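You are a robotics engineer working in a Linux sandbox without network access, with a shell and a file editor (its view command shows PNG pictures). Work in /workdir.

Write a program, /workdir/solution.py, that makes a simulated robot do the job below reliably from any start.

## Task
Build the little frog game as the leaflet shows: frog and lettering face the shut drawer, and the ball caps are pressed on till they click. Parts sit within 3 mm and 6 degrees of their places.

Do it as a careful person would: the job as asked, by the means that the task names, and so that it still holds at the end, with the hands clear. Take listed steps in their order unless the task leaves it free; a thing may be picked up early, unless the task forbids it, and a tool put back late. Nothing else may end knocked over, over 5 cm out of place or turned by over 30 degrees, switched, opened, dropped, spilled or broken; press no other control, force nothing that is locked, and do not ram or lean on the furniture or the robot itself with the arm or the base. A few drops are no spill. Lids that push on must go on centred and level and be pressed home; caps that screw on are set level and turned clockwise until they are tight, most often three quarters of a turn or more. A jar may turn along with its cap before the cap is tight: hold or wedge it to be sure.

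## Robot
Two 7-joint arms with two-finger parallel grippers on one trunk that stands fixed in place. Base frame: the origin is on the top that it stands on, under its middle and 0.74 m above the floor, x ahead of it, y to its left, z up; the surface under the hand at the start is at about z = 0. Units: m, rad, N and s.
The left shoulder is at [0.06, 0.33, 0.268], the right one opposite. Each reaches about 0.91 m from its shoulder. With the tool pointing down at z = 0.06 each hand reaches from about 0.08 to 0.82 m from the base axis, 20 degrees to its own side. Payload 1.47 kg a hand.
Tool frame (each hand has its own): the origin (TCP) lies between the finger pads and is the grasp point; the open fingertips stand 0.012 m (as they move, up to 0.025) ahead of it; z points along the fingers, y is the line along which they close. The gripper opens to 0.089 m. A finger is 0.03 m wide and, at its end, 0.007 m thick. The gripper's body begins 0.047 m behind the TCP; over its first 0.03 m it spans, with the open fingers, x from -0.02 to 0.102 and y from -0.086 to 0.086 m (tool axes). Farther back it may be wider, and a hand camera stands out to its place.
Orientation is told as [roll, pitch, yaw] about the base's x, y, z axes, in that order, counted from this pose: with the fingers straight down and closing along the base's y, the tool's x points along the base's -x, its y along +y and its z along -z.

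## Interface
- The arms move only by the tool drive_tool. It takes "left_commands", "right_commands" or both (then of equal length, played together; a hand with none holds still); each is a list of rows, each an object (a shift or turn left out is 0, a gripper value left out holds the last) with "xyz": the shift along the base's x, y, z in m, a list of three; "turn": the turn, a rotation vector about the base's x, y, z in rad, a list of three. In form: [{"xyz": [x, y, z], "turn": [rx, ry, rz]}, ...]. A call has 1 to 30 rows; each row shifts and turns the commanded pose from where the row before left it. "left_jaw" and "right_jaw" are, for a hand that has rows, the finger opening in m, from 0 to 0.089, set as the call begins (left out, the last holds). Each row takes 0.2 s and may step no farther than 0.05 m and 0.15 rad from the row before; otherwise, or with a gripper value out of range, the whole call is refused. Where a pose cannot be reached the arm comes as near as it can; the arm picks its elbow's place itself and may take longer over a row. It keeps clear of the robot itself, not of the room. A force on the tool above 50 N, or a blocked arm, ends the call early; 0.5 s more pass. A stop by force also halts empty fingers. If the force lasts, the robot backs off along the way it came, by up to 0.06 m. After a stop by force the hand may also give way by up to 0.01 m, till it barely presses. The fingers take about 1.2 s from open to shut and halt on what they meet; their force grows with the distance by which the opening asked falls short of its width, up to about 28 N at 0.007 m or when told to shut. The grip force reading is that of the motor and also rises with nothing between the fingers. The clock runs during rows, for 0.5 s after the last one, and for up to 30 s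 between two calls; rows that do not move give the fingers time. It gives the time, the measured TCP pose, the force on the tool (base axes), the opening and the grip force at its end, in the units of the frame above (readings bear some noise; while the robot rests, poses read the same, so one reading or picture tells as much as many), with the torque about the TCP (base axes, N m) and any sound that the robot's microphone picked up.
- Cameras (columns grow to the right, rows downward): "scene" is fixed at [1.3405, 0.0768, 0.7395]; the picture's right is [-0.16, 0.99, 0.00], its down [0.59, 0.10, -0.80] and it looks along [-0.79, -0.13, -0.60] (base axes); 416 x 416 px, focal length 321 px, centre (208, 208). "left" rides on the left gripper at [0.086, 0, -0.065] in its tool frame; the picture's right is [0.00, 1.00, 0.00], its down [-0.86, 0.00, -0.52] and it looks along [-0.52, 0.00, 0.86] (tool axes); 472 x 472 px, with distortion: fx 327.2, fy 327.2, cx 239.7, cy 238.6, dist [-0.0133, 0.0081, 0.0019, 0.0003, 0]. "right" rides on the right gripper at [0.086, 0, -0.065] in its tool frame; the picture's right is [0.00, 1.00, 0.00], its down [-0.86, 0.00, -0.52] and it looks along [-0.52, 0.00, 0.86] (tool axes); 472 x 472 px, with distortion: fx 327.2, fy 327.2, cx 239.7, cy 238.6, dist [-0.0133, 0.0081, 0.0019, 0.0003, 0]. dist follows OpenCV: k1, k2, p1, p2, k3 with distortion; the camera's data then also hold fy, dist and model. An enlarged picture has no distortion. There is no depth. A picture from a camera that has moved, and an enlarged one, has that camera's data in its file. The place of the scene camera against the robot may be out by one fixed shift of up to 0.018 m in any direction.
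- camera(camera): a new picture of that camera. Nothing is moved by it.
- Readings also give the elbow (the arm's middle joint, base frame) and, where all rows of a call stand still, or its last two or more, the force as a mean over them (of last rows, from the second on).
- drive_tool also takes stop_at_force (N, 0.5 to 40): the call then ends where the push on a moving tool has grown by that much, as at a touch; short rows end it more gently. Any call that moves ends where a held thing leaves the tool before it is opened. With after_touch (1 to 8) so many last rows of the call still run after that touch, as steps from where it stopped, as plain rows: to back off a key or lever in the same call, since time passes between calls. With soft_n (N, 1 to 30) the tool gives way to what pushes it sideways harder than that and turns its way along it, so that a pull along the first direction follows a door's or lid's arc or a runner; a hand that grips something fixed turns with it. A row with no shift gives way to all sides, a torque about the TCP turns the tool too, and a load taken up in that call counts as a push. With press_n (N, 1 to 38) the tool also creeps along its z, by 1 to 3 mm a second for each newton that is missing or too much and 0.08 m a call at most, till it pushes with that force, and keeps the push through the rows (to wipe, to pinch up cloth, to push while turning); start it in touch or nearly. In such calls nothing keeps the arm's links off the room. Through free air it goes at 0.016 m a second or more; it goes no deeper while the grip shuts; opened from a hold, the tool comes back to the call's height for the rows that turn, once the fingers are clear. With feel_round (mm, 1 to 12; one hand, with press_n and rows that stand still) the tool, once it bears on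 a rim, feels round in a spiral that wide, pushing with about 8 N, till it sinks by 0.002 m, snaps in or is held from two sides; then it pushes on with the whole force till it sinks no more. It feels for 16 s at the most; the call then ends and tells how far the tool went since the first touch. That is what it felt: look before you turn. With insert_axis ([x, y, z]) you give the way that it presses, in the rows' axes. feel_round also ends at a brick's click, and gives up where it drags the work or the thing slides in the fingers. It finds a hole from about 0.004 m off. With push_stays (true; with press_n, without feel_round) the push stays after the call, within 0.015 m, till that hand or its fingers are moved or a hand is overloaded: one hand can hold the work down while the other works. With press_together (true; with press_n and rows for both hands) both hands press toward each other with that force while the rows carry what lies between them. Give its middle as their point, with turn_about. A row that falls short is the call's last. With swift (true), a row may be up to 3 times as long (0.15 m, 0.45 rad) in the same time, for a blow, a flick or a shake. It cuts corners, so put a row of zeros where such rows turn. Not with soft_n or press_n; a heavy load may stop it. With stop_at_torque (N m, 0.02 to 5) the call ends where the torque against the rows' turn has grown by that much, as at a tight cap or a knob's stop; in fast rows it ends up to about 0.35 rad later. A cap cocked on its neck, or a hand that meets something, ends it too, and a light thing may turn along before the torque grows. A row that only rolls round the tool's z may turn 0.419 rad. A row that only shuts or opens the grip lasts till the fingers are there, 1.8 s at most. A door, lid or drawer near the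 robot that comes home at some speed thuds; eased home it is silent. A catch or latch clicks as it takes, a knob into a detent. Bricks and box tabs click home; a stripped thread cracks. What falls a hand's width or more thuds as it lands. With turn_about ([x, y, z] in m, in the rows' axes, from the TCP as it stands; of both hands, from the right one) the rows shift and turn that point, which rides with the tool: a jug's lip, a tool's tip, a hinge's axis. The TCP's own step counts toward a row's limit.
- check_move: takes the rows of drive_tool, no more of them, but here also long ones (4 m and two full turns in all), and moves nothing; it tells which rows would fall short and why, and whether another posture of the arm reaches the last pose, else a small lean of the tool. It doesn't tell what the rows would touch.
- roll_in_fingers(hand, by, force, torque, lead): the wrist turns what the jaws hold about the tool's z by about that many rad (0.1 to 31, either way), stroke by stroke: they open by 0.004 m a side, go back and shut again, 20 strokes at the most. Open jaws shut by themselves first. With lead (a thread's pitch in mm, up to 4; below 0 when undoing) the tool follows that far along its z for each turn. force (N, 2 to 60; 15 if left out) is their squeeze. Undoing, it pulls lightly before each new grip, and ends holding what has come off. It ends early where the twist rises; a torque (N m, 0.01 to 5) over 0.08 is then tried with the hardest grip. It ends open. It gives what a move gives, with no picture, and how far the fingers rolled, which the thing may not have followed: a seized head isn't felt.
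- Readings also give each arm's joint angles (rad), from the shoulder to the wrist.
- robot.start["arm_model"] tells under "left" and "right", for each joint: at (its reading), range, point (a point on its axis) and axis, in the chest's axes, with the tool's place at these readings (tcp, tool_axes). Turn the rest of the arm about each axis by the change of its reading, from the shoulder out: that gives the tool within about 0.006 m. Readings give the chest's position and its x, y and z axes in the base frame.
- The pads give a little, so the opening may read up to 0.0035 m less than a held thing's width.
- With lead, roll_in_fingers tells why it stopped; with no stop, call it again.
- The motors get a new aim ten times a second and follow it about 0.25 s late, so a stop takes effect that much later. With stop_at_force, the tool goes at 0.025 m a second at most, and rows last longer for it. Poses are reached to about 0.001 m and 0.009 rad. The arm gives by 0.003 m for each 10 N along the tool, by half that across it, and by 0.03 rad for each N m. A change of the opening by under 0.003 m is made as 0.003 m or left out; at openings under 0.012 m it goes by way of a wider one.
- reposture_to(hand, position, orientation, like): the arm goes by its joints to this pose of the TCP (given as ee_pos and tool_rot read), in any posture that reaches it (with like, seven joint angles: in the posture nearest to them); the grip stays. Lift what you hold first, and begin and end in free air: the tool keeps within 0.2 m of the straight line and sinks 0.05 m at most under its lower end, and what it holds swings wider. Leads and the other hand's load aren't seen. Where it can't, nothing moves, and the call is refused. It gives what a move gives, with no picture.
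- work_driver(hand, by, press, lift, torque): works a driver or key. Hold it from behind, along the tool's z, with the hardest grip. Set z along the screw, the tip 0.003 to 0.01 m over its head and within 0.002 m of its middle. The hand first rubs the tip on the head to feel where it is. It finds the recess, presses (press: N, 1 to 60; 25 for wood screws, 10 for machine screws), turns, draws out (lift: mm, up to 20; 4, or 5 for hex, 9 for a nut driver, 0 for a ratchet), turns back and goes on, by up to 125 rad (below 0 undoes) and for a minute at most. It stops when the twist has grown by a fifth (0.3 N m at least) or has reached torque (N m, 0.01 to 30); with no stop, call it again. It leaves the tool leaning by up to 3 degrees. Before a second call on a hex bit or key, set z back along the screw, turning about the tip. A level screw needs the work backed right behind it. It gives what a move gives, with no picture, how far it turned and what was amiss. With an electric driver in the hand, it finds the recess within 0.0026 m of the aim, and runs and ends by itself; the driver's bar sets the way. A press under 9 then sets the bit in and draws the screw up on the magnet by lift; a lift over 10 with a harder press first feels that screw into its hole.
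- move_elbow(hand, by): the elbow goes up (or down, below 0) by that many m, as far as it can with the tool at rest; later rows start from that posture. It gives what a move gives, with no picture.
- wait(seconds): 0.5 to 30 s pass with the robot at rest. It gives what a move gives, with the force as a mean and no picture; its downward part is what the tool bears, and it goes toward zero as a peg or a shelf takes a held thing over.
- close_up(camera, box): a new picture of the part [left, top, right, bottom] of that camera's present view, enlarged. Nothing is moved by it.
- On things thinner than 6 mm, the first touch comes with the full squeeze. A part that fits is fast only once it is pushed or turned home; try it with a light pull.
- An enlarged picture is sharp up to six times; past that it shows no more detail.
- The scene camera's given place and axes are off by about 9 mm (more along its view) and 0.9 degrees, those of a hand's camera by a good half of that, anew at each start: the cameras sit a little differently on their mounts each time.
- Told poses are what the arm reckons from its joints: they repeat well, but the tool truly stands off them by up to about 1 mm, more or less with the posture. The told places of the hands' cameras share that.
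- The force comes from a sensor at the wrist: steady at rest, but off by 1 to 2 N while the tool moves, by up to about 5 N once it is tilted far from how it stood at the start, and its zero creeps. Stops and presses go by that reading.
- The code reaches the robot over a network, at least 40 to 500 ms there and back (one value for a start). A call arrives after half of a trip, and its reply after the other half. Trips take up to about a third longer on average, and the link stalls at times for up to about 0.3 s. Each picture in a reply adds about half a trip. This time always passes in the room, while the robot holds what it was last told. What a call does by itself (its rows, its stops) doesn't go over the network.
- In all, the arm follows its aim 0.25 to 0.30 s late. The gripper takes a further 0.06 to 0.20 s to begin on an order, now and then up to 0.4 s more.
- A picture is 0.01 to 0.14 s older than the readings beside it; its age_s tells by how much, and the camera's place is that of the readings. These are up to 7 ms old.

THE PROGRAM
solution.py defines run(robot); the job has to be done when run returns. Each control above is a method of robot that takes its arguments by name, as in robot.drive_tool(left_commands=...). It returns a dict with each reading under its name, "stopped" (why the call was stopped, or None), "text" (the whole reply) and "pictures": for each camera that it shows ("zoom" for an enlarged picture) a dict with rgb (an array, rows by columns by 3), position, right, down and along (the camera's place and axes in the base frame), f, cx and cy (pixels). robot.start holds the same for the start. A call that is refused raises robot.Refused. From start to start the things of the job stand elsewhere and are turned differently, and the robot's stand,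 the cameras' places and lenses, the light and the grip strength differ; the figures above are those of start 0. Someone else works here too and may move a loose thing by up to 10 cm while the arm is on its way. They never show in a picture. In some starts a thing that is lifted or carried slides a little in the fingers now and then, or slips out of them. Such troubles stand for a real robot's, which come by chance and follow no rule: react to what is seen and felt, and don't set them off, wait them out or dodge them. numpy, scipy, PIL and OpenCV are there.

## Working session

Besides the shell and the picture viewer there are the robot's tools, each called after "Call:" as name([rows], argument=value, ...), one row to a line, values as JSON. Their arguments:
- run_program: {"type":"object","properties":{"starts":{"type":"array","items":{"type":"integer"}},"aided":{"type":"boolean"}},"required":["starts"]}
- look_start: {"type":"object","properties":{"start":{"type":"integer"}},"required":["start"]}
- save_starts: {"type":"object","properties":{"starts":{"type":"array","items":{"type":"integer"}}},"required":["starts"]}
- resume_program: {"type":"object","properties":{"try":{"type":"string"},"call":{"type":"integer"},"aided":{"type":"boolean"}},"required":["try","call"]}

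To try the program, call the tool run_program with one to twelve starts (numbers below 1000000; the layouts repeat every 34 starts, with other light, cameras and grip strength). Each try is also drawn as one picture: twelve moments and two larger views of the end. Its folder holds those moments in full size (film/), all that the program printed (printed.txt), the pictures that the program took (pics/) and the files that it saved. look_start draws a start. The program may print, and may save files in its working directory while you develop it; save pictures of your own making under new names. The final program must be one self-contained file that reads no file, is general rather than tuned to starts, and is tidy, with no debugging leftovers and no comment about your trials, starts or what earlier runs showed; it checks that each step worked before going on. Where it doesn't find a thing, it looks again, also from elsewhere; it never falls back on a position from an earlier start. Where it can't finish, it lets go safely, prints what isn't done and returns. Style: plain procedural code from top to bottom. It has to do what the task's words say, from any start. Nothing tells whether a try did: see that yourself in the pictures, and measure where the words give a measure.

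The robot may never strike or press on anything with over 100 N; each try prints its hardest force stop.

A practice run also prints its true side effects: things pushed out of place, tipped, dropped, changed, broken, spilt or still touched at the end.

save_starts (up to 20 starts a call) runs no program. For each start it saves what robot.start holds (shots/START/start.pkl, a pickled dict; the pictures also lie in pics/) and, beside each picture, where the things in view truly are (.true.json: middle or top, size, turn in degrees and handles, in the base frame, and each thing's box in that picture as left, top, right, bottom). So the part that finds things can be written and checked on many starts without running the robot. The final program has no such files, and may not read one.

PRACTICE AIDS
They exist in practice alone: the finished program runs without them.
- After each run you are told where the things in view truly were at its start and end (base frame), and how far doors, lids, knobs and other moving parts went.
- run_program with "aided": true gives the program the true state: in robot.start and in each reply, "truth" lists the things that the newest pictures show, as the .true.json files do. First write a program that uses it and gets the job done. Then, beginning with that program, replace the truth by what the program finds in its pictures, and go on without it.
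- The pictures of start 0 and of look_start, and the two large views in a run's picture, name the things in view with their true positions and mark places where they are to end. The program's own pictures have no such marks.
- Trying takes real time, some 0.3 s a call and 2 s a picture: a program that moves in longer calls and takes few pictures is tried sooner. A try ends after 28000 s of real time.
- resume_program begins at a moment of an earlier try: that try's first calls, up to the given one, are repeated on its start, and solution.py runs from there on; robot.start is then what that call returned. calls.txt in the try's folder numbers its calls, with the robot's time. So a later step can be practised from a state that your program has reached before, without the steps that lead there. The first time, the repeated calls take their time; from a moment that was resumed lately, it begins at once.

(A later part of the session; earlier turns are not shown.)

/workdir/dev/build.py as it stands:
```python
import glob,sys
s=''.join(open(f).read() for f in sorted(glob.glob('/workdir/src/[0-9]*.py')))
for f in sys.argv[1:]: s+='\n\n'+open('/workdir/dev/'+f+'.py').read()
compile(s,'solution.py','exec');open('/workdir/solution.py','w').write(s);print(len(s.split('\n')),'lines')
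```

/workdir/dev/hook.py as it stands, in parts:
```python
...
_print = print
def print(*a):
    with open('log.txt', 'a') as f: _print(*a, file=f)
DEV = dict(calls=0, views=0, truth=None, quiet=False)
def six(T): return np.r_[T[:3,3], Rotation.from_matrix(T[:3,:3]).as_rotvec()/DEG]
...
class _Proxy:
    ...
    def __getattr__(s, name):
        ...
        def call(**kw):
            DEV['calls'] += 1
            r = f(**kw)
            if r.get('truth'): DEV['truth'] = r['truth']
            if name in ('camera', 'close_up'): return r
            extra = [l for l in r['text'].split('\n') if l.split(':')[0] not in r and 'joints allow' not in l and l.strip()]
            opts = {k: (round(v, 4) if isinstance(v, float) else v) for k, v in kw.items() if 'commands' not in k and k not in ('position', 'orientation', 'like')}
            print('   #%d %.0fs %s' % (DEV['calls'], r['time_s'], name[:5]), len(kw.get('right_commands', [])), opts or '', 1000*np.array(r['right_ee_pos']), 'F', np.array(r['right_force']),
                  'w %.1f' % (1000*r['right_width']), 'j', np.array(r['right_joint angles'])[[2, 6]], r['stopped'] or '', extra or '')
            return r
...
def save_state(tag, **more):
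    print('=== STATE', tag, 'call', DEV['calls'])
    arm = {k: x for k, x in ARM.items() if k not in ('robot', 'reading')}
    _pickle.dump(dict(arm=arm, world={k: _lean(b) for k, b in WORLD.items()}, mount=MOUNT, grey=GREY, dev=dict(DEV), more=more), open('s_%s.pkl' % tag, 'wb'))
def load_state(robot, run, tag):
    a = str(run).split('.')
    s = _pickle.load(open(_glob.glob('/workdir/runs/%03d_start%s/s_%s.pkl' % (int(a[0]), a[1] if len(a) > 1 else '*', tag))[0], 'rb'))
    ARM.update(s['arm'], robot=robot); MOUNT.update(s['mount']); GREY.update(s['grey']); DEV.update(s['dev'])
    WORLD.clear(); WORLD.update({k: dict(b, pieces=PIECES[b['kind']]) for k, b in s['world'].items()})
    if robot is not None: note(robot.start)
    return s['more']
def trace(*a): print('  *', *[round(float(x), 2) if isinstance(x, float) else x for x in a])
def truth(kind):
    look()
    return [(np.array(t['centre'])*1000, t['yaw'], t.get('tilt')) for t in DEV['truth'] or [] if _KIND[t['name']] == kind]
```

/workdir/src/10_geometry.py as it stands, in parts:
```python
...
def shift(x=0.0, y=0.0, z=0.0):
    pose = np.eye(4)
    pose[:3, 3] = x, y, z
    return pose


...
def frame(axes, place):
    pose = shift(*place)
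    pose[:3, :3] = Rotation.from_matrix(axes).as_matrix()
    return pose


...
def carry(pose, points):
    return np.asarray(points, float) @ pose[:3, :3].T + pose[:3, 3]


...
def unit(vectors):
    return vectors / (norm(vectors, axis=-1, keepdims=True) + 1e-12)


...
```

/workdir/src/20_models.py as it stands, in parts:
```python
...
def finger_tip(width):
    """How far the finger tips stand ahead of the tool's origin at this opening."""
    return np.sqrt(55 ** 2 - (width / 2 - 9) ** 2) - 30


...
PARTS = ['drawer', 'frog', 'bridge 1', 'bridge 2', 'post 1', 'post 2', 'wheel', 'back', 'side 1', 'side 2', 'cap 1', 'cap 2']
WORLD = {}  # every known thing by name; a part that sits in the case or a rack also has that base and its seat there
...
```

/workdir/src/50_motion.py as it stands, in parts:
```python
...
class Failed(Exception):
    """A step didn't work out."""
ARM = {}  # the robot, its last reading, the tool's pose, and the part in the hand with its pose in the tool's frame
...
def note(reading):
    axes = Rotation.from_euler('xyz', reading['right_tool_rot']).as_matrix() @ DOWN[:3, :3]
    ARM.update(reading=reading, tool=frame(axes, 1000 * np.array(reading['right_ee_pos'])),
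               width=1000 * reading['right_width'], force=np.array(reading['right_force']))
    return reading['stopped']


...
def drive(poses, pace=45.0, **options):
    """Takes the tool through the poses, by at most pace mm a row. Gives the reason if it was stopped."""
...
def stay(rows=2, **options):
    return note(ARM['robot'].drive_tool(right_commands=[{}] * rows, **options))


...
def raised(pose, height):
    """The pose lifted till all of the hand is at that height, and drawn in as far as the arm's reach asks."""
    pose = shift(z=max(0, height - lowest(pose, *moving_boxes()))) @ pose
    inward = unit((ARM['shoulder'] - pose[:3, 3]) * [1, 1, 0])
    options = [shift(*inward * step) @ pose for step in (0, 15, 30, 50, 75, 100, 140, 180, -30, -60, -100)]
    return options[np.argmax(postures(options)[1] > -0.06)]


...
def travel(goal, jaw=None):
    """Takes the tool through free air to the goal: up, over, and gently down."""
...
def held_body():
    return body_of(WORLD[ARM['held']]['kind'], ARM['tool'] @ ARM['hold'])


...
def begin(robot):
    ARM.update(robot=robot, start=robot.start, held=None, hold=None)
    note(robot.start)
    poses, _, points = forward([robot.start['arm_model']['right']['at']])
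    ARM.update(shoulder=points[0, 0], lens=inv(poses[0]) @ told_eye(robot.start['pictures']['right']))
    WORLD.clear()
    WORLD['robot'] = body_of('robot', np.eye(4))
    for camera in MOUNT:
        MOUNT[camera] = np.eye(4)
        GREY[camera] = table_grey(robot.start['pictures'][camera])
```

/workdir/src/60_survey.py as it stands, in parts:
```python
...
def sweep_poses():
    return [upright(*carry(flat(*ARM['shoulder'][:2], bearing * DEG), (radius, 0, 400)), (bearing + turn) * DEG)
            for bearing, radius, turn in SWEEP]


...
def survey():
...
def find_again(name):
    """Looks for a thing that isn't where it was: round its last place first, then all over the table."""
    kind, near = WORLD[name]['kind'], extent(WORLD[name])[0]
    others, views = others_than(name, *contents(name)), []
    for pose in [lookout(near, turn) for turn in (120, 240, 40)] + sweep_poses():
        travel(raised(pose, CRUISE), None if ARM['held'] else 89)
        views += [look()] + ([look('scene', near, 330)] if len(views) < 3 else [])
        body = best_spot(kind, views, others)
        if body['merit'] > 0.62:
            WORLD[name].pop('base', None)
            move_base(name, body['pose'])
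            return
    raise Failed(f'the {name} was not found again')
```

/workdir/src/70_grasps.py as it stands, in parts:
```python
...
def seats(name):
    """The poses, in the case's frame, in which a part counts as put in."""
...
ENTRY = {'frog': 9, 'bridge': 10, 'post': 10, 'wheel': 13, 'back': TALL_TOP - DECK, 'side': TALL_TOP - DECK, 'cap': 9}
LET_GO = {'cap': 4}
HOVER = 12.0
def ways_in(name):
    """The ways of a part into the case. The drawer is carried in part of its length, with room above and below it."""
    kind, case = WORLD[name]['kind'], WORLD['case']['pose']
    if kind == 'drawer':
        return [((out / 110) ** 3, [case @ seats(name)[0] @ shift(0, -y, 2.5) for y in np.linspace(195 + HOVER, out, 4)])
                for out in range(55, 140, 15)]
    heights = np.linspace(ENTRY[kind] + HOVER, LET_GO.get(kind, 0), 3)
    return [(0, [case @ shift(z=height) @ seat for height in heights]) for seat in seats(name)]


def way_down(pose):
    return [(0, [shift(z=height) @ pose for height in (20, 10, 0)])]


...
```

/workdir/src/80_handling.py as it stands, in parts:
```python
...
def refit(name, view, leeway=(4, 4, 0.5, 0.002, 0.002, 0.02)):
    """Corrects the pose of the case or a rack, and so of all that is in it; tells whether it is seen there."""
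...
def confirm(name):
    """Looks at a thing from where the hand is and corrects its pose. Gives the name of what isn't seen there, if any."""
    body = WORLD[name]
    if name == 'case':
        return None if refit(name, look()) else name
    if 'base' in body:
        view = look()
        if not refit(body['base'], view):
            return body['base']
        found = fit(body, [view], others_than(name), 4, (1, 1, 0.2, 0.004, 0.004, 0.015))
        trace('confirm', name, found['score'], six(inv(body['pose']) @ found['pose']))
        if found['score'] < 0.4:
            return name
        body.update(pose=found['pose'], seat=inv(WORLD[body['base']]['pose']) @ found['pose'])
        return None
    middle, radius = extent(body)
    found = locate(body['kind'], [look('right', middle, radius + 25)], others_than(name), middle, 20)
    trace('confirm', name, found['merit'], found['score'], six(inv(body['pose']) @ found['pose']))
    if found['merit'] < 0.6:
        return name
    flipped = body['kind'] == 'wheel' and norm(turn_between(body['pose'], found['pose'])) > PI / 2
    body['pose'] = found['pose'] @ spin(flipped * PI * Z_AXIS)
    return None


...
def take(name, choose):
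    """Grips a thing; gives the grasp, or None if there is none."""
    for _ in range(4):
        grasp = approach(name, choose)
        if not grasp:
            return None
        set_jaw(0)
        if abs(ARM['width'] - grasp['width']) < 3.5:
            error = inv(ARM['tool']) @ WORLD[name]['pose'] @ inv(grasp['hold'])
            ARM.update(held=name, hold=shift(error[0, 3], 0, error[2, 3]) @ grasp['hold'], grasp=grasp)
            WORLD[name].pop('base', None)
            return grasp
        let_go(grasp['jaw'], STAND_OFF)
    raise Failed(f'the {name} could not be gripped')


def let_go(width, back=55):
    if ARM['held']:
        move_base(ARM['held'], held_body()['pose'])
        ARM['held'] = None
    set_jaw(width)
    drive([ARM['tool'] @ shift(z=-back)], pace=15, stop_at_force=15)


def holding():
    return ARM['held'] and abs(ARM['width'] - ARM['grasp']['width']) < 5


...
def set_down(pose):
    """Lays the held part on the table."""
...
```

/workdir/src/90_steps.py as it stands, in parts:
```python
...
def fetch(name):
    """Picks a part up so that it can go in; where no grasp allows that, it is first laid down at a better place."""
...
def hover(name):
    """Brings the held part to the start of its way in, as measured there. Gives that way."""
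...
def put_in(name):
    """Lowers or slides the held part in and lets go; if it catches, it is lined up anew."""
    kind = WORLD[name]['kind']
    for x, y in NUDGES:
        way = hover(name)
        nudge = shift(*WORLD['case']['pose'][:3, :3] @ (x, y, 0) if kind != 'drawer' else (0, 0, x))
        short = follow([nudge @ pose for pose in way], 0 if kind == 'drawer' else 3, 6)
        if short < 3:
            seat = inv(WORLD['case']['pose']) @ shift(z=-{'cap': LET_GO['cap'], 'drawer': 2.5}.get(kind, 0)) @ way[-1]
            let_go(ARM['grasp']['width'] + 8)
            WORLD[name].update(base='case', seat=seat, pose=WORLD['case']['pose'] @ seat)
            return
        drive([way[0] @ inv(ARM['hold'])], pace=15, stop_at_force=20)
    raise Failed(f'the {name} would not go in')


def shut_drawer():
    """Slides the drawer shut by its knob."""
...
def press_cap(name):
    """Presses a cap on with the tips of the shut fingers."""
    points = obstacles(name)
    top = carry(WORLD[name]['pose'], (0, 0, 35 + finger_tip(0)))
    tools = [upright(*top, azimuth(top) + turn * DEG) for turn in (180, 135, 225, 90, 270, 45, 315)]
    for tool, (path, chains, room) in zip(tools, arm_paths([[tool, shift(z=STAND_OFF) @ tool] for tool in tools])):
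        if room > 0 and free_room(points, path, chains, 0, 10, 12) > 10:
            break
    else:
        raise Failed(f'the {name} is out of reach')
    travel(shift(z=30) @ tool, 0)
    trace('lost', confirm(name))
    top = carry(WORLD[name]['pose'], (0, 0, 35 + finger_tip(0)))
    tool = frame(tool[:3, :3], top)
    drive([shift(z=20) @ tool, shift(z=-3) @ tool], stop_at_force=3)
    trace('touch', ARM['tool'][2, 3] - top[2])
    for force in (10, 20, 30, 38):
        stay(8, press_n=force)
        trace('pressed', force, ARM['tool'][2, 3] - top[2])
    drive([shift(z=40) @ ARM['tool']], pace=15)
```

```bash
cd /workdir && python - <<'EOF'
def sub(f,a,b,n=1):
    s=open(f).read();assert s.count(a)>=1,(f,a);open(f,'w').write(s.replace(a,b) if n==0 else s.replace(a,b,n))
f='src/50_motion.py'
sub(f,"""force=np.array(reading['right_force']))
""","""force=np.array(reading['right_force']))
    ARM['heard'] += reading.get('heard') or ''
""")
sub(f,"held=None, hold=None)","held=None, hold=None, heard='')")
f='src/70_grasps.py'
sub(f,"""    return [(0, [case @ shift(z=height) @ seat for height in heights]) for seat in seats(name)]
""","""    facing_out = [(1 - seat[:2, 0] @ unit(seat[:2, 3])) / 4 if kind == 'cap' else 0 for seat in seats(name)]
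    return [(cost, [case @ shift(z=height) @ seat for height in heights]) for cost, seat in zip(facing_out, seats(name))]
""")
sub(f,"LET_GO = {'cap': 4}","LET_GO = {'cap': 2, 'drawer': 2.5}")
sub(f,"shift(0, -y, 2.5)","shift(0, -y, LET_GO[kind])")
sub(f,"for height in (20, 10, 0)]","for height in (28, 14, 0)]")
f='src/80_handling.py'
sub(f,"""grasp=grasp)
            WORLD[name].pop('base', None)""","""grasp=grasp, origin=dict(WORLD[name]))
            WORLD[name].pop('base', None)""")
f='src/90_steps.py'
sub(f,"shift(z=-{'cap': LET_GO['cap'], 'drawer': 2.5}.get(kind, 0))","shift(z=-LET_GO.get(kind, 0))")
sub(f,"""        way = hover(name)
""","""        way = hover(name)
        ARM['heard'] = ''
""")
s=open(f).read();i=s.index("    trace('lost', confirm(name))")
s=s[:i]+'''    if confirm(name):
        raise Failed(f"the {name} isn't on its pin")
    top = carry(WORLD[name]['pose'], (0, 0, 35 + finger_tip(0)))
    tool = frame(tool[:3, :3], top)
    drive([shift(z=20) @ tool, shift(z=-3) @ tool], stop_at_force=3)
    trace('touch', ARM['tool'][2, 3] - top[2])
    for force in (9, 16, 23, 30, 38, 38):
        stay(7, press_n=force)
        trace('pressed', force, ARM['tool'][2, 3] - top[2])
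        if 'snap' in ARM['heard']:
            break
    drive([shift(z=45) @ ARM['tool']], pace=15)
    if 'snap' not in ARM['heard']:
        raise Failed(f'the {name} did not click')


def recover():
    """After a mishap: frees the hand, and finds what has fallen out of it."""
    name = ARM['held']
    if not name:
        return
    if not holding():
        WORLD[name]['pose'] = held_body()['pose']
        ARM['held'] = None
        find_again(name)
    elif name == 'case' or ARM['origin'].get('base') == 'case':
        let_go(ARM['grasp']['jaw'])
    else:
        set_down(ARM['origin']['pose'])
        WORLD[name] = ARM['origin']


def fit_part(name):
    for _ in range(5):
        try:
            if WORLD[name].get('base') != 'case':
                fetch(name)
                put_in(name)
            if name == 'drawer':
                shut_drawer()
            if WORLD[name]['kind'] == 'cap':
                press_cap(name)
            lost = confirm(name)
            trace('seated', name, lost)
            return
        except Failed as trouble:
            trace('TROUBLE', trouble)
            recover()
    raise Failed(f'the {name} is not in')


def run(robot):
    begin(robot)
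    survey()
    for name in PARTS:
        fit_part(name)
    travel(raised(ARM['tool'], 300))
'''
open(f,'w').write(s)
f='dev/hook.py'
sub(f,"r['stopped'] or '', extra or '')","(r['stopped'] or '')[:95], extra or '', 'HEARD ' + r['heard'] if r.get('heard') else '')")
sub(f,"ARM.update(s['arm'], robot=robot);","ARM.update(s['arm'], robot=robot); ARM.setdefault('heard', '');")
EOF
cat > dev/full.py <<'EOF'
_fit_part, _run = fit_part, run
def fit_part(name):
    save_state(name.replace(' ', '')); _fit_part(name)
def run(robot):
    try: _run(_Proxy(robot))
    except Exception: print(_tb.format_exc()); _print('EXC', _tb.format_exc()[-300:])
    print('=== END')
EOF
cat > dev/sum.py <<'EOF'
import sys,glob,re
# sum.py RUN[.START]: the troubles of runs
for a in sys.argv[1:]:
    p=a.split('.')
    for d in sorted(glob.glob('/workdir/runs/%03d_start%s'%(int(p[0]),p[1] if len(p)>1 else '*')),key=lambda d:int(d.split('start')[1])):
        L=open(d+'/log.txt').read().split('\n');print('#####',d.split('/')[-1]);part='';call=''
        for l in L:
            m=re.match(r'\s+#(\d+)',l);call=m.group(1) if m else call
            if l.startswith('=== STATE'): part=l.split()[2]
            if re.search(r'TROUBLE|Error|Failed|left the tool|\* lane|AGAIN|RETRY|blocked|HEARD (?!snap)',l) or re.match(r'  \* seated \S+( \d)? (?!None)[a-z]',l): print(' ',part,'#'+call,l.strip()[:200])
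EOF
python - <<'EOF'
f='/workdir/dev/full.py';s=open(f).read()
s+='''_find_again = find_again
def find_again(name):
    trace('AGAIN', name); old = WORLD[name]['pose']; _find_again(name); trace('AGAIN found', name, six(inv(old) @ WORLD[name]['pose']))
'''
open(f,'w').write(s)
EOF
python dev/build.py hook full
```

```text
1743 lines
```

Call:
run_program(starts=[8,11], aided=true)

```text
start 8: the program ran to its end; ended at 256 s after 99 calls; force stops 0; side effects: none; picture: runs/025_start8/film.png
truly, at the start (base frame, m): game case middle [0.361, -0.135, 0.089], turned 135.0 degrees; back board middle [0.138, 0.004, 0.07], turned 135.0 degrees; side board middle [0.173, 0.039, 0.053], turned 135.0 degrees; side board middle [0.209, 0.074, 0.053], turned 135.0 degrees; frog middle [0.389, -0.379, 0.033], turned -7.0 degrees; mill post middle [0.368, 0.092, 0.03], turned 135.0 degrees; bridge middle [0.283, 0.177, 0.033], turned -135.0 degrees; mill post middle [0.332, 0.127, 0.03], turned 135.0 degrees; bridge middle [0.23, 0.23, 0.033], turned -135.0 degrees; mill wheel middle [0.827, -0.349, 0.015], turned 40.0 degrees; score drawer middle [0.645, -0.283, 0.019], turned -136.0 degrees; ball cap middle [0.51, -0.538, 0.013], turned 79.0 degrees; ball cap middle [0.52, -0.458, 0.013], turned 112.0 degrees; leaflet middle [0.346, -0.572, 0.133], turned 136.0 degrees
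truly, at the end (base frame, m): game case middle [0.361, -0.135, 0.089], turned 135.0 degrees; back board middle [0.138, 0.004, 0.07], turned 135.0 degrees; side board middle [0.173, 0.039, 0.053], turned 135.0 degrees; side board middle [0.209, 0.074, 0.053], turned 135.0 degrees; frog middle [0.292, -0.338, 0.021], turned 84.0 degrees; mill post middle [0.368, 0.092, 0.03], turned 135.0 degrees; bridge middle [0.283, 0.177, 0.033], turned -135.0 degrees; mill post middle [0.332, 0.127, 0.03], turned 135.0 degrees; bridge middle [0.23, 0.23, 0.033], turned -135.0 degrees; mill wheel middle [0.827, -0.349, 0.015], turned 40.0 degrees; score drawer middle [0.381, -0.116, 0.027], turned 135.0 degrees; ball cap middle [0.51, -0.538, 0.013], turned 79.0 degrees; ball cap middle [0.52, -0.458, 0.013], turned 112.0 degrees
EXC find_again(name); trace('AGAIN found', name, six(inv(old) @ WORLD[name]['pose']))
                                                     ~~~~~~~~~~~^^^^^^
  File "solution.py", line 1041, in find_again
    raise Failed(f'the {name} was not found again')
<run_path>.Failed: the frog was not found again

start 11: the program ran to its end; ended at 937 s after 283 calls; force stops 0; side effects: none; picture: runs/025_start11/film.png
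truly, at the start (base frame, m): game case middle [0.506, -0.077, 0.089], turned 92.0 degrees; back board middle [0.138, 0.074, 0.07], turned 135.0 degrees; side board middle [0.173, 0.11, 0.053], turned 135.0 degrees; side board middle [0.209, 0.145, 0.053], turned 135.0 degrees; frog middle [0.242, -0.149, 0.033], turned -101.0 degrees; mill post middle [0.368, 0.163, 0.03], turned 135.0 degrees; bridge middle [0.283, 0.247, 0.033], turned -135.0 degrees; mill post middle [0.332, 0.198, 0.03], turned 135.0 degrees; bridge middle [0.23, 0.301, 0.033], turned -135.0 degrees; mill wheel middle [0.608, -0.448, 0.015], turned -85.0 degrees; score drawer middle [0.724, -0.287, 0.019], turned 51.0 degrees; ball cap middle [0.472, -0.411, 0.013], turned -117.0 degrees; ball cap middle [0.54, -0.336, 0.013], turned -135.0 degrees; leaflet middle [0.399, -0.539, 0.133], turned 135.0 degrees
truly, at the end (base frame, m): game case middle [0.468, -0.092, 0.089], turned 75.0 degrees; back board middle [0.138, 0.074, 0.07], turned 135.0 degrees; side board middle [0.173, 0.11, 0.053], turned 135.0 degrees; side board middle [0.209, 0.145, 0.053], turned 135.0 degrees; frog middle [0.242, -0.149, 0.033], turned -101.0 degrees; mill post middle [0.368, 0.163, 0.03], turned 135.0 degrees; bridge middle [0.283, 0.247, 0.033], turned -135.0 degrees; mill post middle [0.332, 0.198, 0.03], turned 135.0 degrees; bridge middle [0.23, 0.301, 0.033], turned -135.0 degrees; mill wheel middle [0.608, -0.448, 0.015], turned -85.0 degrees; score drawer middle [0.552, -0.115, 0.027], turned 74.0 degrees; ball cap middle [0.472, -0.411, 0.013], turned -117.0 degrees; ball cap middle [0.54, -0.336, 0.013], turned -135.0 degrees
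EXC    ~~~~~~~~^^^^^^
  File "solution.py", line 1735, in fit_part
    save_state(name.replace(' ', '')); _fit_part(name)
                                       ~~~~~~~~~^^^^^^
  File "solution.py", line 1665, in fit_part
    raise Failed(f'the {name} is not in')
<run_path>.Failed: the drawer is not in
```

```bash
cd /workdir; python dev/sum.py 25
```

```text
##### 025_start8
  drawer #26 * lane 1 [ 0.  0.  0.  0.  0. -0.] []
  frog #62 #62 157s drive 30  [ 390.8 -370.8  226. ] F [ 0.  -0.3 -0.5] w 15.5 j [-0.2  1.6] stopped in row 6 (right hand): the held thing left the tool; the commanded pose is now the meas  HEARD thud
  frog #62 * TROUBLE the hand did not arrive (stopped in row 6 (right hand): the held thing left the tool; the commanded pose is now the measured one)
  frog #62 * AGAIN frog
  frog #99 raise Failed(f'the hand did not arrive ({stopped or "out of reach"})')
  frog #99 <run_path>.Failed: the hand did not arrive (stopped in row 6 (right hand): the held thing left the tool; the commanded pose is now the measured one)
  frog #99 trace('AGAIN', name); old = WORLD[name]['pose']; _find_again(name); trace('AGAIN found', name, six(inv(old) @ WORLD[name]['pose']))
  frog #99 raise Failed(f'the {name} was not found again')
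  frog #99 <run_path>.Failed: the frog was not found again
##### 025_start11
  drawer #25 * lane 5 [-18.8  40.6   0.    0.    0.  -20. ] []
  drawer #40 * lane 1 [-0.  0.  0.  0.  0.  0.] []
  drawer #62 * AGAIN case
  drawer #66 * AGAIN found case [ 0.1  0.9  0.2  0.  -0.   0.5]
  drawer #69 * AGAIN case
  drawer #73 * AGAIN found case [ 0.2 -0.  -0.  -0.  -0.   0. ]
  drawer #76 * AGAIN case
  drawer #80 * AGAIN found case [-0.2 -0.   0.   0.   0.   0. ]
  drawer #83 * AGAIN case
  drawer #87 * AGAIN found case [ 0.1 -0.1 -0.   0.  -0.  -0.1]
  drawer #90 * AGAIN case
  drawer #94 * AGAIN found case [-0.1  0.1  0.   0.  -0.  -0. ]
  drawer #97 * AGAIN case
  drawer #101 * AGAIN found case [ 0.1  0.  -0.  -0.   0.   0. ]
  drawer #101 * TROUBLE the hand could not get at the drawer
  drawer #104 * AGAIN case
  drawer #108 * AGAIN found case [ 0.1  0.  -0.  -0.  -0.  -0. ]
  drawer #111 * AGAIN case
  drawer #115 * AGAIN found case [-0.1  0.1 -0.   0.   0.   0. ]
  drawer #118 * AGAIN case
  drawer #122 * AGAIN found case [ 0.2  0.2 -0.   0.  -0.   0. ]
  drawer #125 * AGAIN case
  drawer #129 * AGAIN found case [-0.  -0.2  0.   0.  -0.  -0. ]
  drawer #132 * AGAIN case
  drawer #136 * AGAIN found case [-0.2  0.1  0.1  0.   0.   0.1]
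  drawer #139 * AGAIN case
  drawer #143 * AGAIN found case [ 0.1 -0.1 -0.1  0.   0.  -0. ]
  drawer #143 * TROUBLE the hand could not get at the drawer
  drawer #146 * AGAIN case
  drawer #150 * AGAIN found case [-0.  -0.1  0.  -0.  -0.  -0. ]
  drawer #153 * AGAIN case
  drawer #157 * AGAIN found case [-0.1 -0.   0.   0.   0.   0. ]
  drawer #160 * AGAIN case
  drawer #164 * AGAIN found case [ 0.  -0.1  0.   0.  -0.  -0. ]
  drawer #167 * AGAIN case
  drawer #171 * AGAIN found case [ 0.   0.1 -0.   0.   0.  -0. ]
  drawer #174 * AGAIN case
  drawer #178 * AGAIN found case [ 0.1  0.1 -0.  -0.  -0.   0. ]
  drawer #181 * AGAIN case
  drawer #185 * AGAIN found case [-0.2 -0.2  0.   0.   0.  -0. ]
  drawer #185 * TROUBLE the hand could not get at the drawer
  drawer #188 * AGAIN case
  drawer #195 * AGAIN found case [0.2 0.9 0.1 0.1 0.  0.3]
  drawer #198 * AGAIN case
  drawer #206 * AGAIN found case [-0.1 -0.   0.  -0.   0.   0. ]
  drawer #209 * AGAIN case
  drawer #213 * AGAIN found case [-0.1 -0.6 -0.2 -0.  -0.  -0.3]
  drawer #216 * AGAIN case
  drawer #220 * AGAIN found case [ 0.2 -0.  -0.  -0.   0.   0. ]
  drawer #223 * AGAIN case
  drawer #227 * AGAIN found case [-0.1  0.   0.   0.  -0.   0. ]
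  drawer #230 * AGAIN case
  drawer #234 * AGAIN found case [-0.1 -0.2 -0.  -0.   0.  -0.1]
  drawer #234 * TROUBLE the hand could not get at the drawer
  drawer #237 * AGAIN case
  drawer #241 * AGAIN found case [-0.   0.2  0.1  0.   0.   0.1]
  drawer #244 * AGAIN case
  drawer #248 * AGAIN found case [ 0. -0. -0. -0. -0. -0.]
  drawer #251 * AGAIN case
  drawer #255 * AGAIN found case [ 0.1  0.  -0.   0.  -0.  -0. ]
  drawer #258 * AGAIN case
  drawer #262 * AGAIN found case [-0.1  0.1  0.   0.   0.   0. ]
  drawer #265 * AGAIN case
  drawer #272 * AGAIN found case [0.  0.6 0.1 0.  0.  0.2]
  drawer #275 * AGAIN case
  drawer #283 * AGAIN found case [ 0.1  0.2 -0.   0.  -0.   0. ]
  drawer #283 * TROUBLE the hand could not get at the drawer
  drawer #283 raise Failed(f'the {name} is not in')
  drawer #283 <run_path>.Failed: the drawer is not in
```

```bash
cd /workdir && sed -n '/STATE drawer/,/AGAIN frog/p' runs/025_start8/log.txt | cut -c1-190; echo; sed -n '/STATE drawer/,/AGAIN found/p' runs/025_start11/log.txt | cut -c1-190 | head -75
```

```text
=== STATE drawer call 26
  * lane 1 [ 0.  0.  0.  0.  0. -0.] []
  * grasp drawer 0.22 [ -34.    30.    35.6  127.3 -127.3    0. ] 19
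   #27 67s drive 30 {'right_jaw': 0.019} [ 634.4 -221.   226.9] F [ 0.4  0.2 -0.1] w 18.7 j [ 0.2 -2.1]   
   #28 72s drive 4 {'stop_at_force': 10, 'right_jaw': 0.019} [ 635.3 -221.1  104.8] F [ 0.3 -0.2  0.1] w 18.7 j [ 0.2 -2.1]   
   #29 view 13 right
  * confirm drawer 0.92 0.95 [ 0.2  0.   0.2  0.  -0.  -0. ]
   #30 76s drive 3 {'stop_at_force': 5} [ 634.6 -222.7   35.6] F [ 0.1  0.2 -0.2] w 18.7 j [ 0.1 -2.1]   
   #31 78s drive 2 {'right_jaw': 0.0} [ 634.7 -222.7   36.7] F [0.8 0.1 0.2] w 4.7 j [ 0.1 -2.1]   
   #32 79s drive 1  [ 634.7 -222.8   36.7] F [-0.7 -0.2  1.6] w 4.7 j [ 0.1 -2.1]   
   #33 80s drive 1 {'stop_at_force': 15} [ 634.9 -222.2   61.8] F [-0.2 -0.1 -1.7] w 4.7 j [ 0.1 -2.1]   
   #34 86s drive 21  [589.7  43.6 251.8] F [ 0.  -0.2 -2.2] w 4.7 j [ 0.1 -0.2]   
   #35 94s drive 6 {'stop_at_force': 10} [588.3  43.7  47.8] F [ 0.3 -0.2 -1.6] w 4.7 j [ 0.  -0.2]   
   #36 view 14 right
   #37 view 15 scene
  * scene view 0.9 [-0.1  0.1  0.  -0.  -0.   0. ]
  * hold 3 2 0.97 [-0.1 -0.3 -0.6 -0.3  0.   0. ]
  * hold 8 2 0.96 [-0.1 -0.3 -0.6 -0.3 -0.   0.1]
  * hold 20 2 0.96 [-0.1 -0.3 -0.6 -0.3 -0.   0. ]
   #38 102s drive 5 {'stop_at_force': 6} [479.3 -65.8  47.9] F [ 0.2  0.  -1.8] w 4.7 j [ 0.  -0.2]   
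  * follow [ 0.7  2.8  0.6 -0.2 -0.2  0.3]
   #39 104s drive 2 {'right_jaw': 0.013} [478.6 -65.5  48.1] F [ 0.2 -0.1  0. ] w 13.0 j [ 0.  -0.2]   
   #40 104s drive 1  [478.5 -65.6  48.1] F [0.3 0.1 0. ] w 13.0 j [ 0.  -0.2]   
   #41 107s drive 4 {'stop_at_force': 15} [479.3 -66.2 102.4] F [ 0.1 -0.3 -0.2] w 13.0 j [ 0.  -0.2]   
  * grasp drawer -0.0 [  -0.   -27.    36.   127.3 -127.3    0. ] 36
   #42 109s drive 5 {'right_jaw': 0.036} [498.6   1.2 240.6] F [ 0.4 -0.2  0.1] w 36.0 j [ 0.1 -0.1]   
   #43 115s drive 4 {'stop_at_force': 10, 'right_jaw': 0.036} [496.9   0.2 113.7] F [ 0.2 -0.5  0.2] w 36.0 j [ 0.1 -0.1]   
   #44 view 16 right
  * refit case right 0.93 115 [ 0.1 -0.1 -0.3  0.  -0.  -0. ]
  * confirm drawer 0.95 [-0.   0.4 -0.3  0.2  0.   0.2]
   #45 119s drive 3 {'stop_at_force': 5} [495.7  -0.4  44.8] F [ 0.1 -0.3  0.2] w 36.0 j [ 0.  -0.1]   
   #46 120s drive 2 {'right_jaw': 0.0} [495.6  -0.6  44.6] F [-0.1 -0.2  0. ] w 21.6 j [ 0.  -0.1]   
   #47 121s drive 1  [495.6  -0.6  44.6] F [-0.2 -0.5 -0.1] w 21.6 j [ 0.  -0.1]   
   #48 124s drive 2 {'stop_at_force': 6} [461.2 -35.5  44.6] F [ 0.2 -0.2 -0.1] w 21.6 j [ 0.  -0.1]   
  * follow [ 0.3  0.3 -0.4 -0.  -0.2  0.3]
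   #49 126s drive 9 {'stop_at_force': 4} [457.7 -39.   44.9] F [ 0.7  0.1 -0.3] w 21.6 j [ 0.  -0.1] stopped in row 9 (right hand): the force on the tool changed by as much as was asked; the
  * shut [ 0.5 -0.8 -0.1 -0.  -0.1 -0.1]
   #50 128s drive 2 {'right_jaw': 0.036} [457.7 -39.   44.8] F [ 0.3 -0.3 -0.2] w 36.0 j [ 0.  -0.1]   
   #51 129s drive 1  [457.7 -39.   44.8] F [ 0.3 -0.2 -0.2] w 36.0 j [ 0.  -0.1]   
   #52 132s drive 4 {'stop_at_force': 15} [457.2 -39.   99.6] F [ 0.3 -0.4 -0.3] w 36.0 j [ 0.1 -0.1]   
   #53 view 17 right
  * refit case right 0.78 160 [-0.  -0.3 -0.3 -0.   0.   0. ]
  * confirm drawer 0.84 [-0.6 -0.  -0.2  0.1 -0.  -0.1]
  * seated drawer None
=== STATE frog call 53
  * grasp frog 0.47 [  -0.     0.    27.2  127.3 -127.3    0. ] 60
   #54 139s drive 30 {'right_jaw': 0.06} [ 401.6 -359.8  239.8] F [0.1 0.1 0. ] w 60.1 j [-0.1  1.5]   
   #55 140s drive 2 {'right_jaw': 0.06} [ 388.9 -376.3  240. ] F [ 0.3 -0.2  0. ] w 60.1 j [-0.1  1.6]   
   #56 147s drive 5 {'stop_at_force': 10, 'right_jaw': 0.06} [ 390.9 -375.2   96.9] F [ 0.3  0.1 -0.1] w 60.1 j [-0.2  1.6]   
   #57 view 18 right
  * confirm frog 0.91 0.93 [-0.2 -0.5  0.   0.   0.  -0. ]
   #58 151s drive 3 {'stop_at_force': 5} [ 390.4 -374.9   27.3] F [ 0.  -0.3 -0.2] w 60.1 j [-0.2  1.6]   
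   #59 152s drive 2 {'right_jaw': 0.0} [ 390.1 -374.8   27.3] F [ 0.3 -0.4 -0.2] w 46.1 j [-0.2  1.6]   
   #60 153s drive 1  [ 390.2 -374.8   27.3] F [-0.4  0.2 -0.1] w 46.1 j [-0.2  1.6]   
   #61 155s drive 1 {'stop_at_force': 15} [ 390.3 -375.5   53. ] F [ 0.4  0.  -1.9] w 46.1 j [-0.2  1.6]   
   #62 157s drive 30  [ 390.8 -370.8  226. ] F [ 0.  -0.3 -0.5] w 15.5 j [-0.2  1.6] stopped in row 6 (right hand): the held thing left the tool; the commanded pose is now the meas  HEARD th
  * TROUBLE the hand did not arrive (stopped in row 6 (right hand): the held thing left the tool; the commanded pose is now the measured one)
  * AGAIN frog

=== STATE drawer call 25
  * lane 5 [-18.8  40.6   0.    0.    0.  -20. ] []
  * grasp case -0.0 [109.  99. 159. 180.   0.   0.] 36
   #26 74s drive 19 {'right_jaw': 0.036} [405.4  28.9 229.2] F [-0.1  0.1  0. ] w 36.0 j [-0.1 -0.8]   
   #27 view 13 right
  * refit case right 0.95 285 [ 0.3 -0.  -0.3  0.1 -0.  -0. ]
   #28 79s drive 3 {'stop_at_force': 5} [404.   30.  158.9] F [-0.1  0.2  0.1] w 36.0 j [-0.1 -0.8]   
   #29 81s drive 2 {'right_jaw': 0.0} [404.   29.9 159.1] F [0.1 0.2 0.2] w 22.0 j [-0.1 -0.8]   
   #30 82s drive 1  [404.   29.9 159.1] F [0.1 0.4 0.3] w 22.0 j [-0.1 -0.8]   
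   #31 97s drive 30 {'stop_at_force': 22} [403.8  44.6 159.4] F [ 4.1 -3.8  0.8] w 22.9 j [-0.1 -0.5]   
   #32 103s drive 11 {'stop_at_force': 22} [406.2  39.6 159.3] F [2.3 2.7 0. ] w 22.3 j [-0.1 -0.5]   
   #33 105s drive 2 {'right_jaw': 0.036} [405.7  38.7 159.3] F [0.  0.  0.1] w 36.5 j [-0.1 -0.4]   
   #34 106s drive 1  [405.7  38.7 159.3] F [0.1 0.  0.1] w 36.5 j [-0.1 -0.4]   
   #35 109s drive 4 {'stop_at_force': 15} [404.9  38.  214.4] F [-0.1  0.   0.1] w 36.5 j [-0.1 -0.4]   
   #36 114s drive 17 {'right_jaw': 0.089} [ 558.5 -110.2  309.7] F [-0.1  0.3  0.3] w 88.7 j [-0.4  0.5]   
   #37 view 14 right
   #38 view 15 right
  * refit case right 0.92 320 [-0.1  0.8  0.2  0.  -0.   0. ]
   #39 view 16 scene
   #40 view 17 scene
  * lane 1 [-0.  0.  0.  0.  0.  0.] []
  * grasp drawer 0.22 [-34.   30.   35.6 127.3 127.3  -0. ] 19
   #41 128s drive 26 {'right_jaw': 0.019} [ 744.4 -346.   226.7] F [-0.3  0.3  0.3] w 19.1 j [-0.  -2.5]   
   #42 134s drive 4 {'stop_at_force': 10, 'right_jaw': 0.019} [ 741.  -346.   104.7] F [-0.1  0.2  0.1] w 19.1 j [-0.1 -2.5]   
   #43 view 18 right
  * confirm drawer 0.89 0.89 [-0.5 -0.5 -0.1 -0.   0.   0. ]
   #44 138s drive 3 {'stop_at_force': 5} [ 741.4 -345.3   35.1] F [0.  0.2 0.2] w 19.1 j [-0.1 -2.5]   
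   #45 140s drive 2 {'right_jaw': 0.0} [ 741.5 -345.4   35.6] F [-0.7  0.3  0.2] w 4.9 j [-0.1 -2.5]   
   #46 141s drive 1  [ 741.5 -345.3   35.6] F [-0.9  0.3  0.7] w 4.9 j [-0.1 -2.5]   
   #47 143s drive 1 {'stop_at_force': 15} [ 741.5 -345.3   60.4] F [ 0.   0.2 -2. ] w 4.9 j [-0.1 -2.5]   
   #48 146s drive 8  [ 722.1 -207.8  251.2] F [ 0.6 -0.5 -1.5] w 4.9 j [ 0.1 -2.7]   
   #49 155s drive 6 {'stop_at_force': 10} [ 735.6 -204.5   46.4] F [-0.1  0.3 -1.6] w 4.9 j [ 0.  -2.7]   
   #50 view 19 right
   #51 view 20 scene
  * scene view 0.62 [-0.  -0.1  0.  -0.   0.   0. ]
  * hold 3 2 0.8 [ 0.6 -0.2  0.3  0.2  0.2  0. ]
  * hold 8 2 0.8 [ 0.7 -0.3  0.5  0.2  0.1  0. ]
  * hold 20 2 0.8 [ 0.7 -0.3  0.5  0.2  0.1  0. ]
   #52 159s drive 5 {'stop_at_force': 6} [ 717.9 -199.4   49.4] F [-0.3  0.3 -1.8] w 5.2 j [ 0.  -2.6] stopped in row 2 (right hand): the force on the tool changed by as much as was asked; t
  * follow [  -0.3 -132.9    2.1   -0.3   -0.3   -0.9]
   #53 161s drive 2 {'stop_at_force': 20} [ 736.8 -204.2   46.8] F [ 0.   0.3 -1.8] w 4.9 j [ 0.  -2.7]   
   #54 view 21 right
   #55 view 22 scene
  * scene view 0.5 [ 1.   1.8 -0.  -0.  -0.   0. ]
  * hold 3 2 0.83 [-0.5 -0.3  0.4  0.   0.2 -0. ]
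  * hold 8 2 0.81 [-0.6 -0.3  0.5  0.   0.2 -0. ]
  * hold 20 2 0.81 [-0.6 -0.3  0.5  0.   0.2 -0.1]
   #56 170s drive 5 {'stop_at_force': 6} [ 589.7 -162.1   48.3] F [ 0.1  0.9 -1.6] w 4.9 j [ 0.1 -2.5]   
  * follow [ 0.7  1.1 -0.   0.3  0.1  0.2]
   #57 171s drive 2 {'right_jaw': 0.013} [ 590.  -162.1   48.4] F [-0.1  0.4  0.2] w 12.8 j [ 0.1 -2.5]   
   #58 173s drive 1  [ 590.  -162.1   48.4] F [-0.1  0.3  0.1] w 12.8 j [ 0.1 -2.5]   
   #59 176s drive 4 {'stop_at_force': 15} [ 590.1 -162.3  103.4] F [0.1 0.1 0.1] w 12.8 j [ 0.  -2.5]   
  * grasp drawer -0.0 [  0.  -27.   36.  127.3 127.3  -0. ] 36
   #60 178s drive 5 {'right_jaw': 0.036} [ 654.8 -146.8  240.2] F [0.1 0.3 0.4] w 36.0 j [ 0.1 -2.6]   
   #61 184s drive 4 {'stop_at_force': 10, 'right_jaw': 0.036} [ 655.4 -146.9  114.5] F [-0.2  0.3  0.3] w 36.0 j [ 0.  -2.5]   
   #62 view 23 right
  * refit case right 0.0 0 [-0.  0.  0.  0.  0.  0.]
  * AGAIN case
   #63 192s drive 30 {'right_jaw': 0.089} [ 555.6 -138.1  303.5] F [0.  0.2 0.1] w 88.7 j [-0.3  0.6]   
   #64 193s drive 2 {'right_jaw': 0.089} [ 547.8 -138.1  308.4] F [0.  0.1 0. ] w 88.7 j [-0.3  0.9]   
   #65 view 24 right
   #66 view 25 scene
  * AGAIN found case [ 0.1  0.9  0.2  0.  -0.   0.5]
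```

```bash
cd /workdir
cat > dev/t.py <<'EOF'
def run(robot):
    load_state(_Proxy(robot),'25.8','frog')
    for k in range(7):
        drive([shift(z=30)@ARM['tool']],pace=8)
        print(truth('frog'),ARM['reading']['right_gripper_force'])
        if ARM['width']<40: break
EOF
python dev/build.py hook t
```

```text
1739 lines
```

Call:
resume_program(try="025_start8", call=61, aided=true)

```text
start 8: the program ran to its end; ended at 160 s after 6 calls; force stops 0; side effects: none; picture: runs/026_start8/film.png
truly, at the start (base frame, m): game case middle [0.361, -0.135, 0.089], turned 135.0 degrees; back board middle [0.138, 0.004, 0.07], turned 135.0 degrees; side board middle [0.173, 0.039, 0.053], turned 135.0 degrees; side board middle [0.209, 0.074, 0.053], turned 135.0 degrees; frog middle [0.389, -0.379, 0.033], turned -7.0 degrees; mill post middle [0.368, 0.092, 0.03], turned 135.0 degrees; bridge middle [0.283, 0.177, 0.033], turned -135.0 degrees; mill post middle [0.332, 0.127, 0.03], turned 135.0 degrees; bridge middle [0.23, 0.23, 0.033], turned -135.0 degrees; mill wheel middle [0.827, -0.349, 0.015], turned 40.0 degrees; score drawer middle [0.645, -0.283, 0.019], turned -136.0 degrees; ball cap middle [0.51, -0.538, 0.013], turned 79.0 degrees; ball cap middle [0.52, -0.458, 0.013], turned 112.0 degrees; leaflet middle [0.346, -0.572, 0.133], turned 136.0 degrees
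truly, at the end (base frame, m): game case middle [0.361, -0.135, 0.089], turned 135.0 degrees; back board middle [0.138, 0.004, 0.07], turned 135.0 degrees; side board middle [0.173, 0.039, 0.053], turned 135.0 degrees; side board middle [0.209, 0.074, 0.053], turned 135.0 degrees; frog middle [0.448, -0.263, 0.021], turned -74.0 degrees; mill post middle [0.368, 0.092, 0.03], turned 135.0 degrees; bridge middle [0.283, 0.177, 0.033], turned -135.0 degrees; mill post middle [0.332, 0.127, 0.03], turned 135.0 degrees; bridge middle [0.23, 0.23, 0.033], turned -135.0 degrees; mill wheel middle [0.827, -0.349, 0.015], turned 40.0 degrees; score drawer middle [0.381, -0.115, 0.027], turned 135.0 degrees; ball cap middle [0.51, -0.538, 0.013], turned 79.0 degrees; ball cap middle [0.52, -0.458, 0.013], turned 112.0 degrees; leaflet middle [0.346, -0.572, 0.133], turned 136.0 degrees
```

```bash
cd /workdir && cat runs/026_start8/log.txt | cut -c1-200
```

```text
   #54 156s drive 4  [ 390.5 -375.    82.4] F [ 0.   0.  -2.3] w 46.1 j [-0.2  1.6]   
   #55 view 18 right
[(array([ 390., -379.,   88.]), -7.0, 0)] 27.4
   #56 158s drive 4  [ 390.5 -375.4  112.8] F [ 0.2 -0.2 -1.6] w 46.1 j [-0.1  1.6]   
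   #57 view 19 right
[(array([ 390., -379.,  118.]), -7.0, 0)] 28.0
   #58 160s drive 4  [ 390.7 -375.2  143.3] F [ 0.3 -0.1  0. ] w 33.8 j [-0.2  1.6] stopped in row 4 (right hand): the held thing left the tool; the commanded pose is now the meas  HEARD thud
   #59 view 20 right
[(array([ 440., -256.,   21.]), -52.0, 111)] 1.5
```

```bash
cd /workdir && python - <<'EOF'
def sub(f,a,b,n=1):
    s=open(f).read();assert s.count(a)>=1,(f,a);open(f,'w').write(s.replace(a,b) if n==0 else s.replace(a,b,n))
f='src/80_handling.py'
sub(f,"""        if not refit(body['base'], view):
            return body['base']
""","""        base_seen = refit(body['base'], view)
""")
sub(f,"""        if found['score'] < 0.4:
            return name
""","""        if found['score'] < (0.4 if base_seen else 0.65):
            return name if base_seen else body['base']
""")
f='src/60_survey.py'
sub(f,"+ sweep_poses():\n        travel(raised","+ sweep_poses()[:DEV.get('sweeps', 99)]:\n        travel(raised")
EOF
cat > dev/full.py <<'EOF'
_fit_part, _run = fit_part, run
DEV['sweeps'] = 0
def fit_part(name):
    save_state(name.replace(' ', ''))
    try: _fit_part(name)
    except Failed as e:
        trace('GAVE UP', name, e, truth(WORLD[name]['kind'])); _print('gave up', name)
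def run(robot):
    try: _run(_Proxy(robot))
    except Exception: print(_tb.format_exc()); _print('EXC', _tb.format_exc()[-200:])
    print('=== END')
_find_again = find_again
def find_again(name):
    trace('AGAIN', name); save_state('again%d' % DEV['calls']); old = WORLD[name]['pose']; _find_again(name); trace('AGAIN found', name, six(inv(old) @ WORLD[name]['pose']))
EOF
sed -i "s/TROUBLE|Error/TROUBLE|GAVE UP|Error/; s/if l.startswith('=== STATE'): /if l.startswith('=== STATE') and 'again' not in l: /" dev/sum.py
python dev/build.py hook full
```

```text
1746 lines
```

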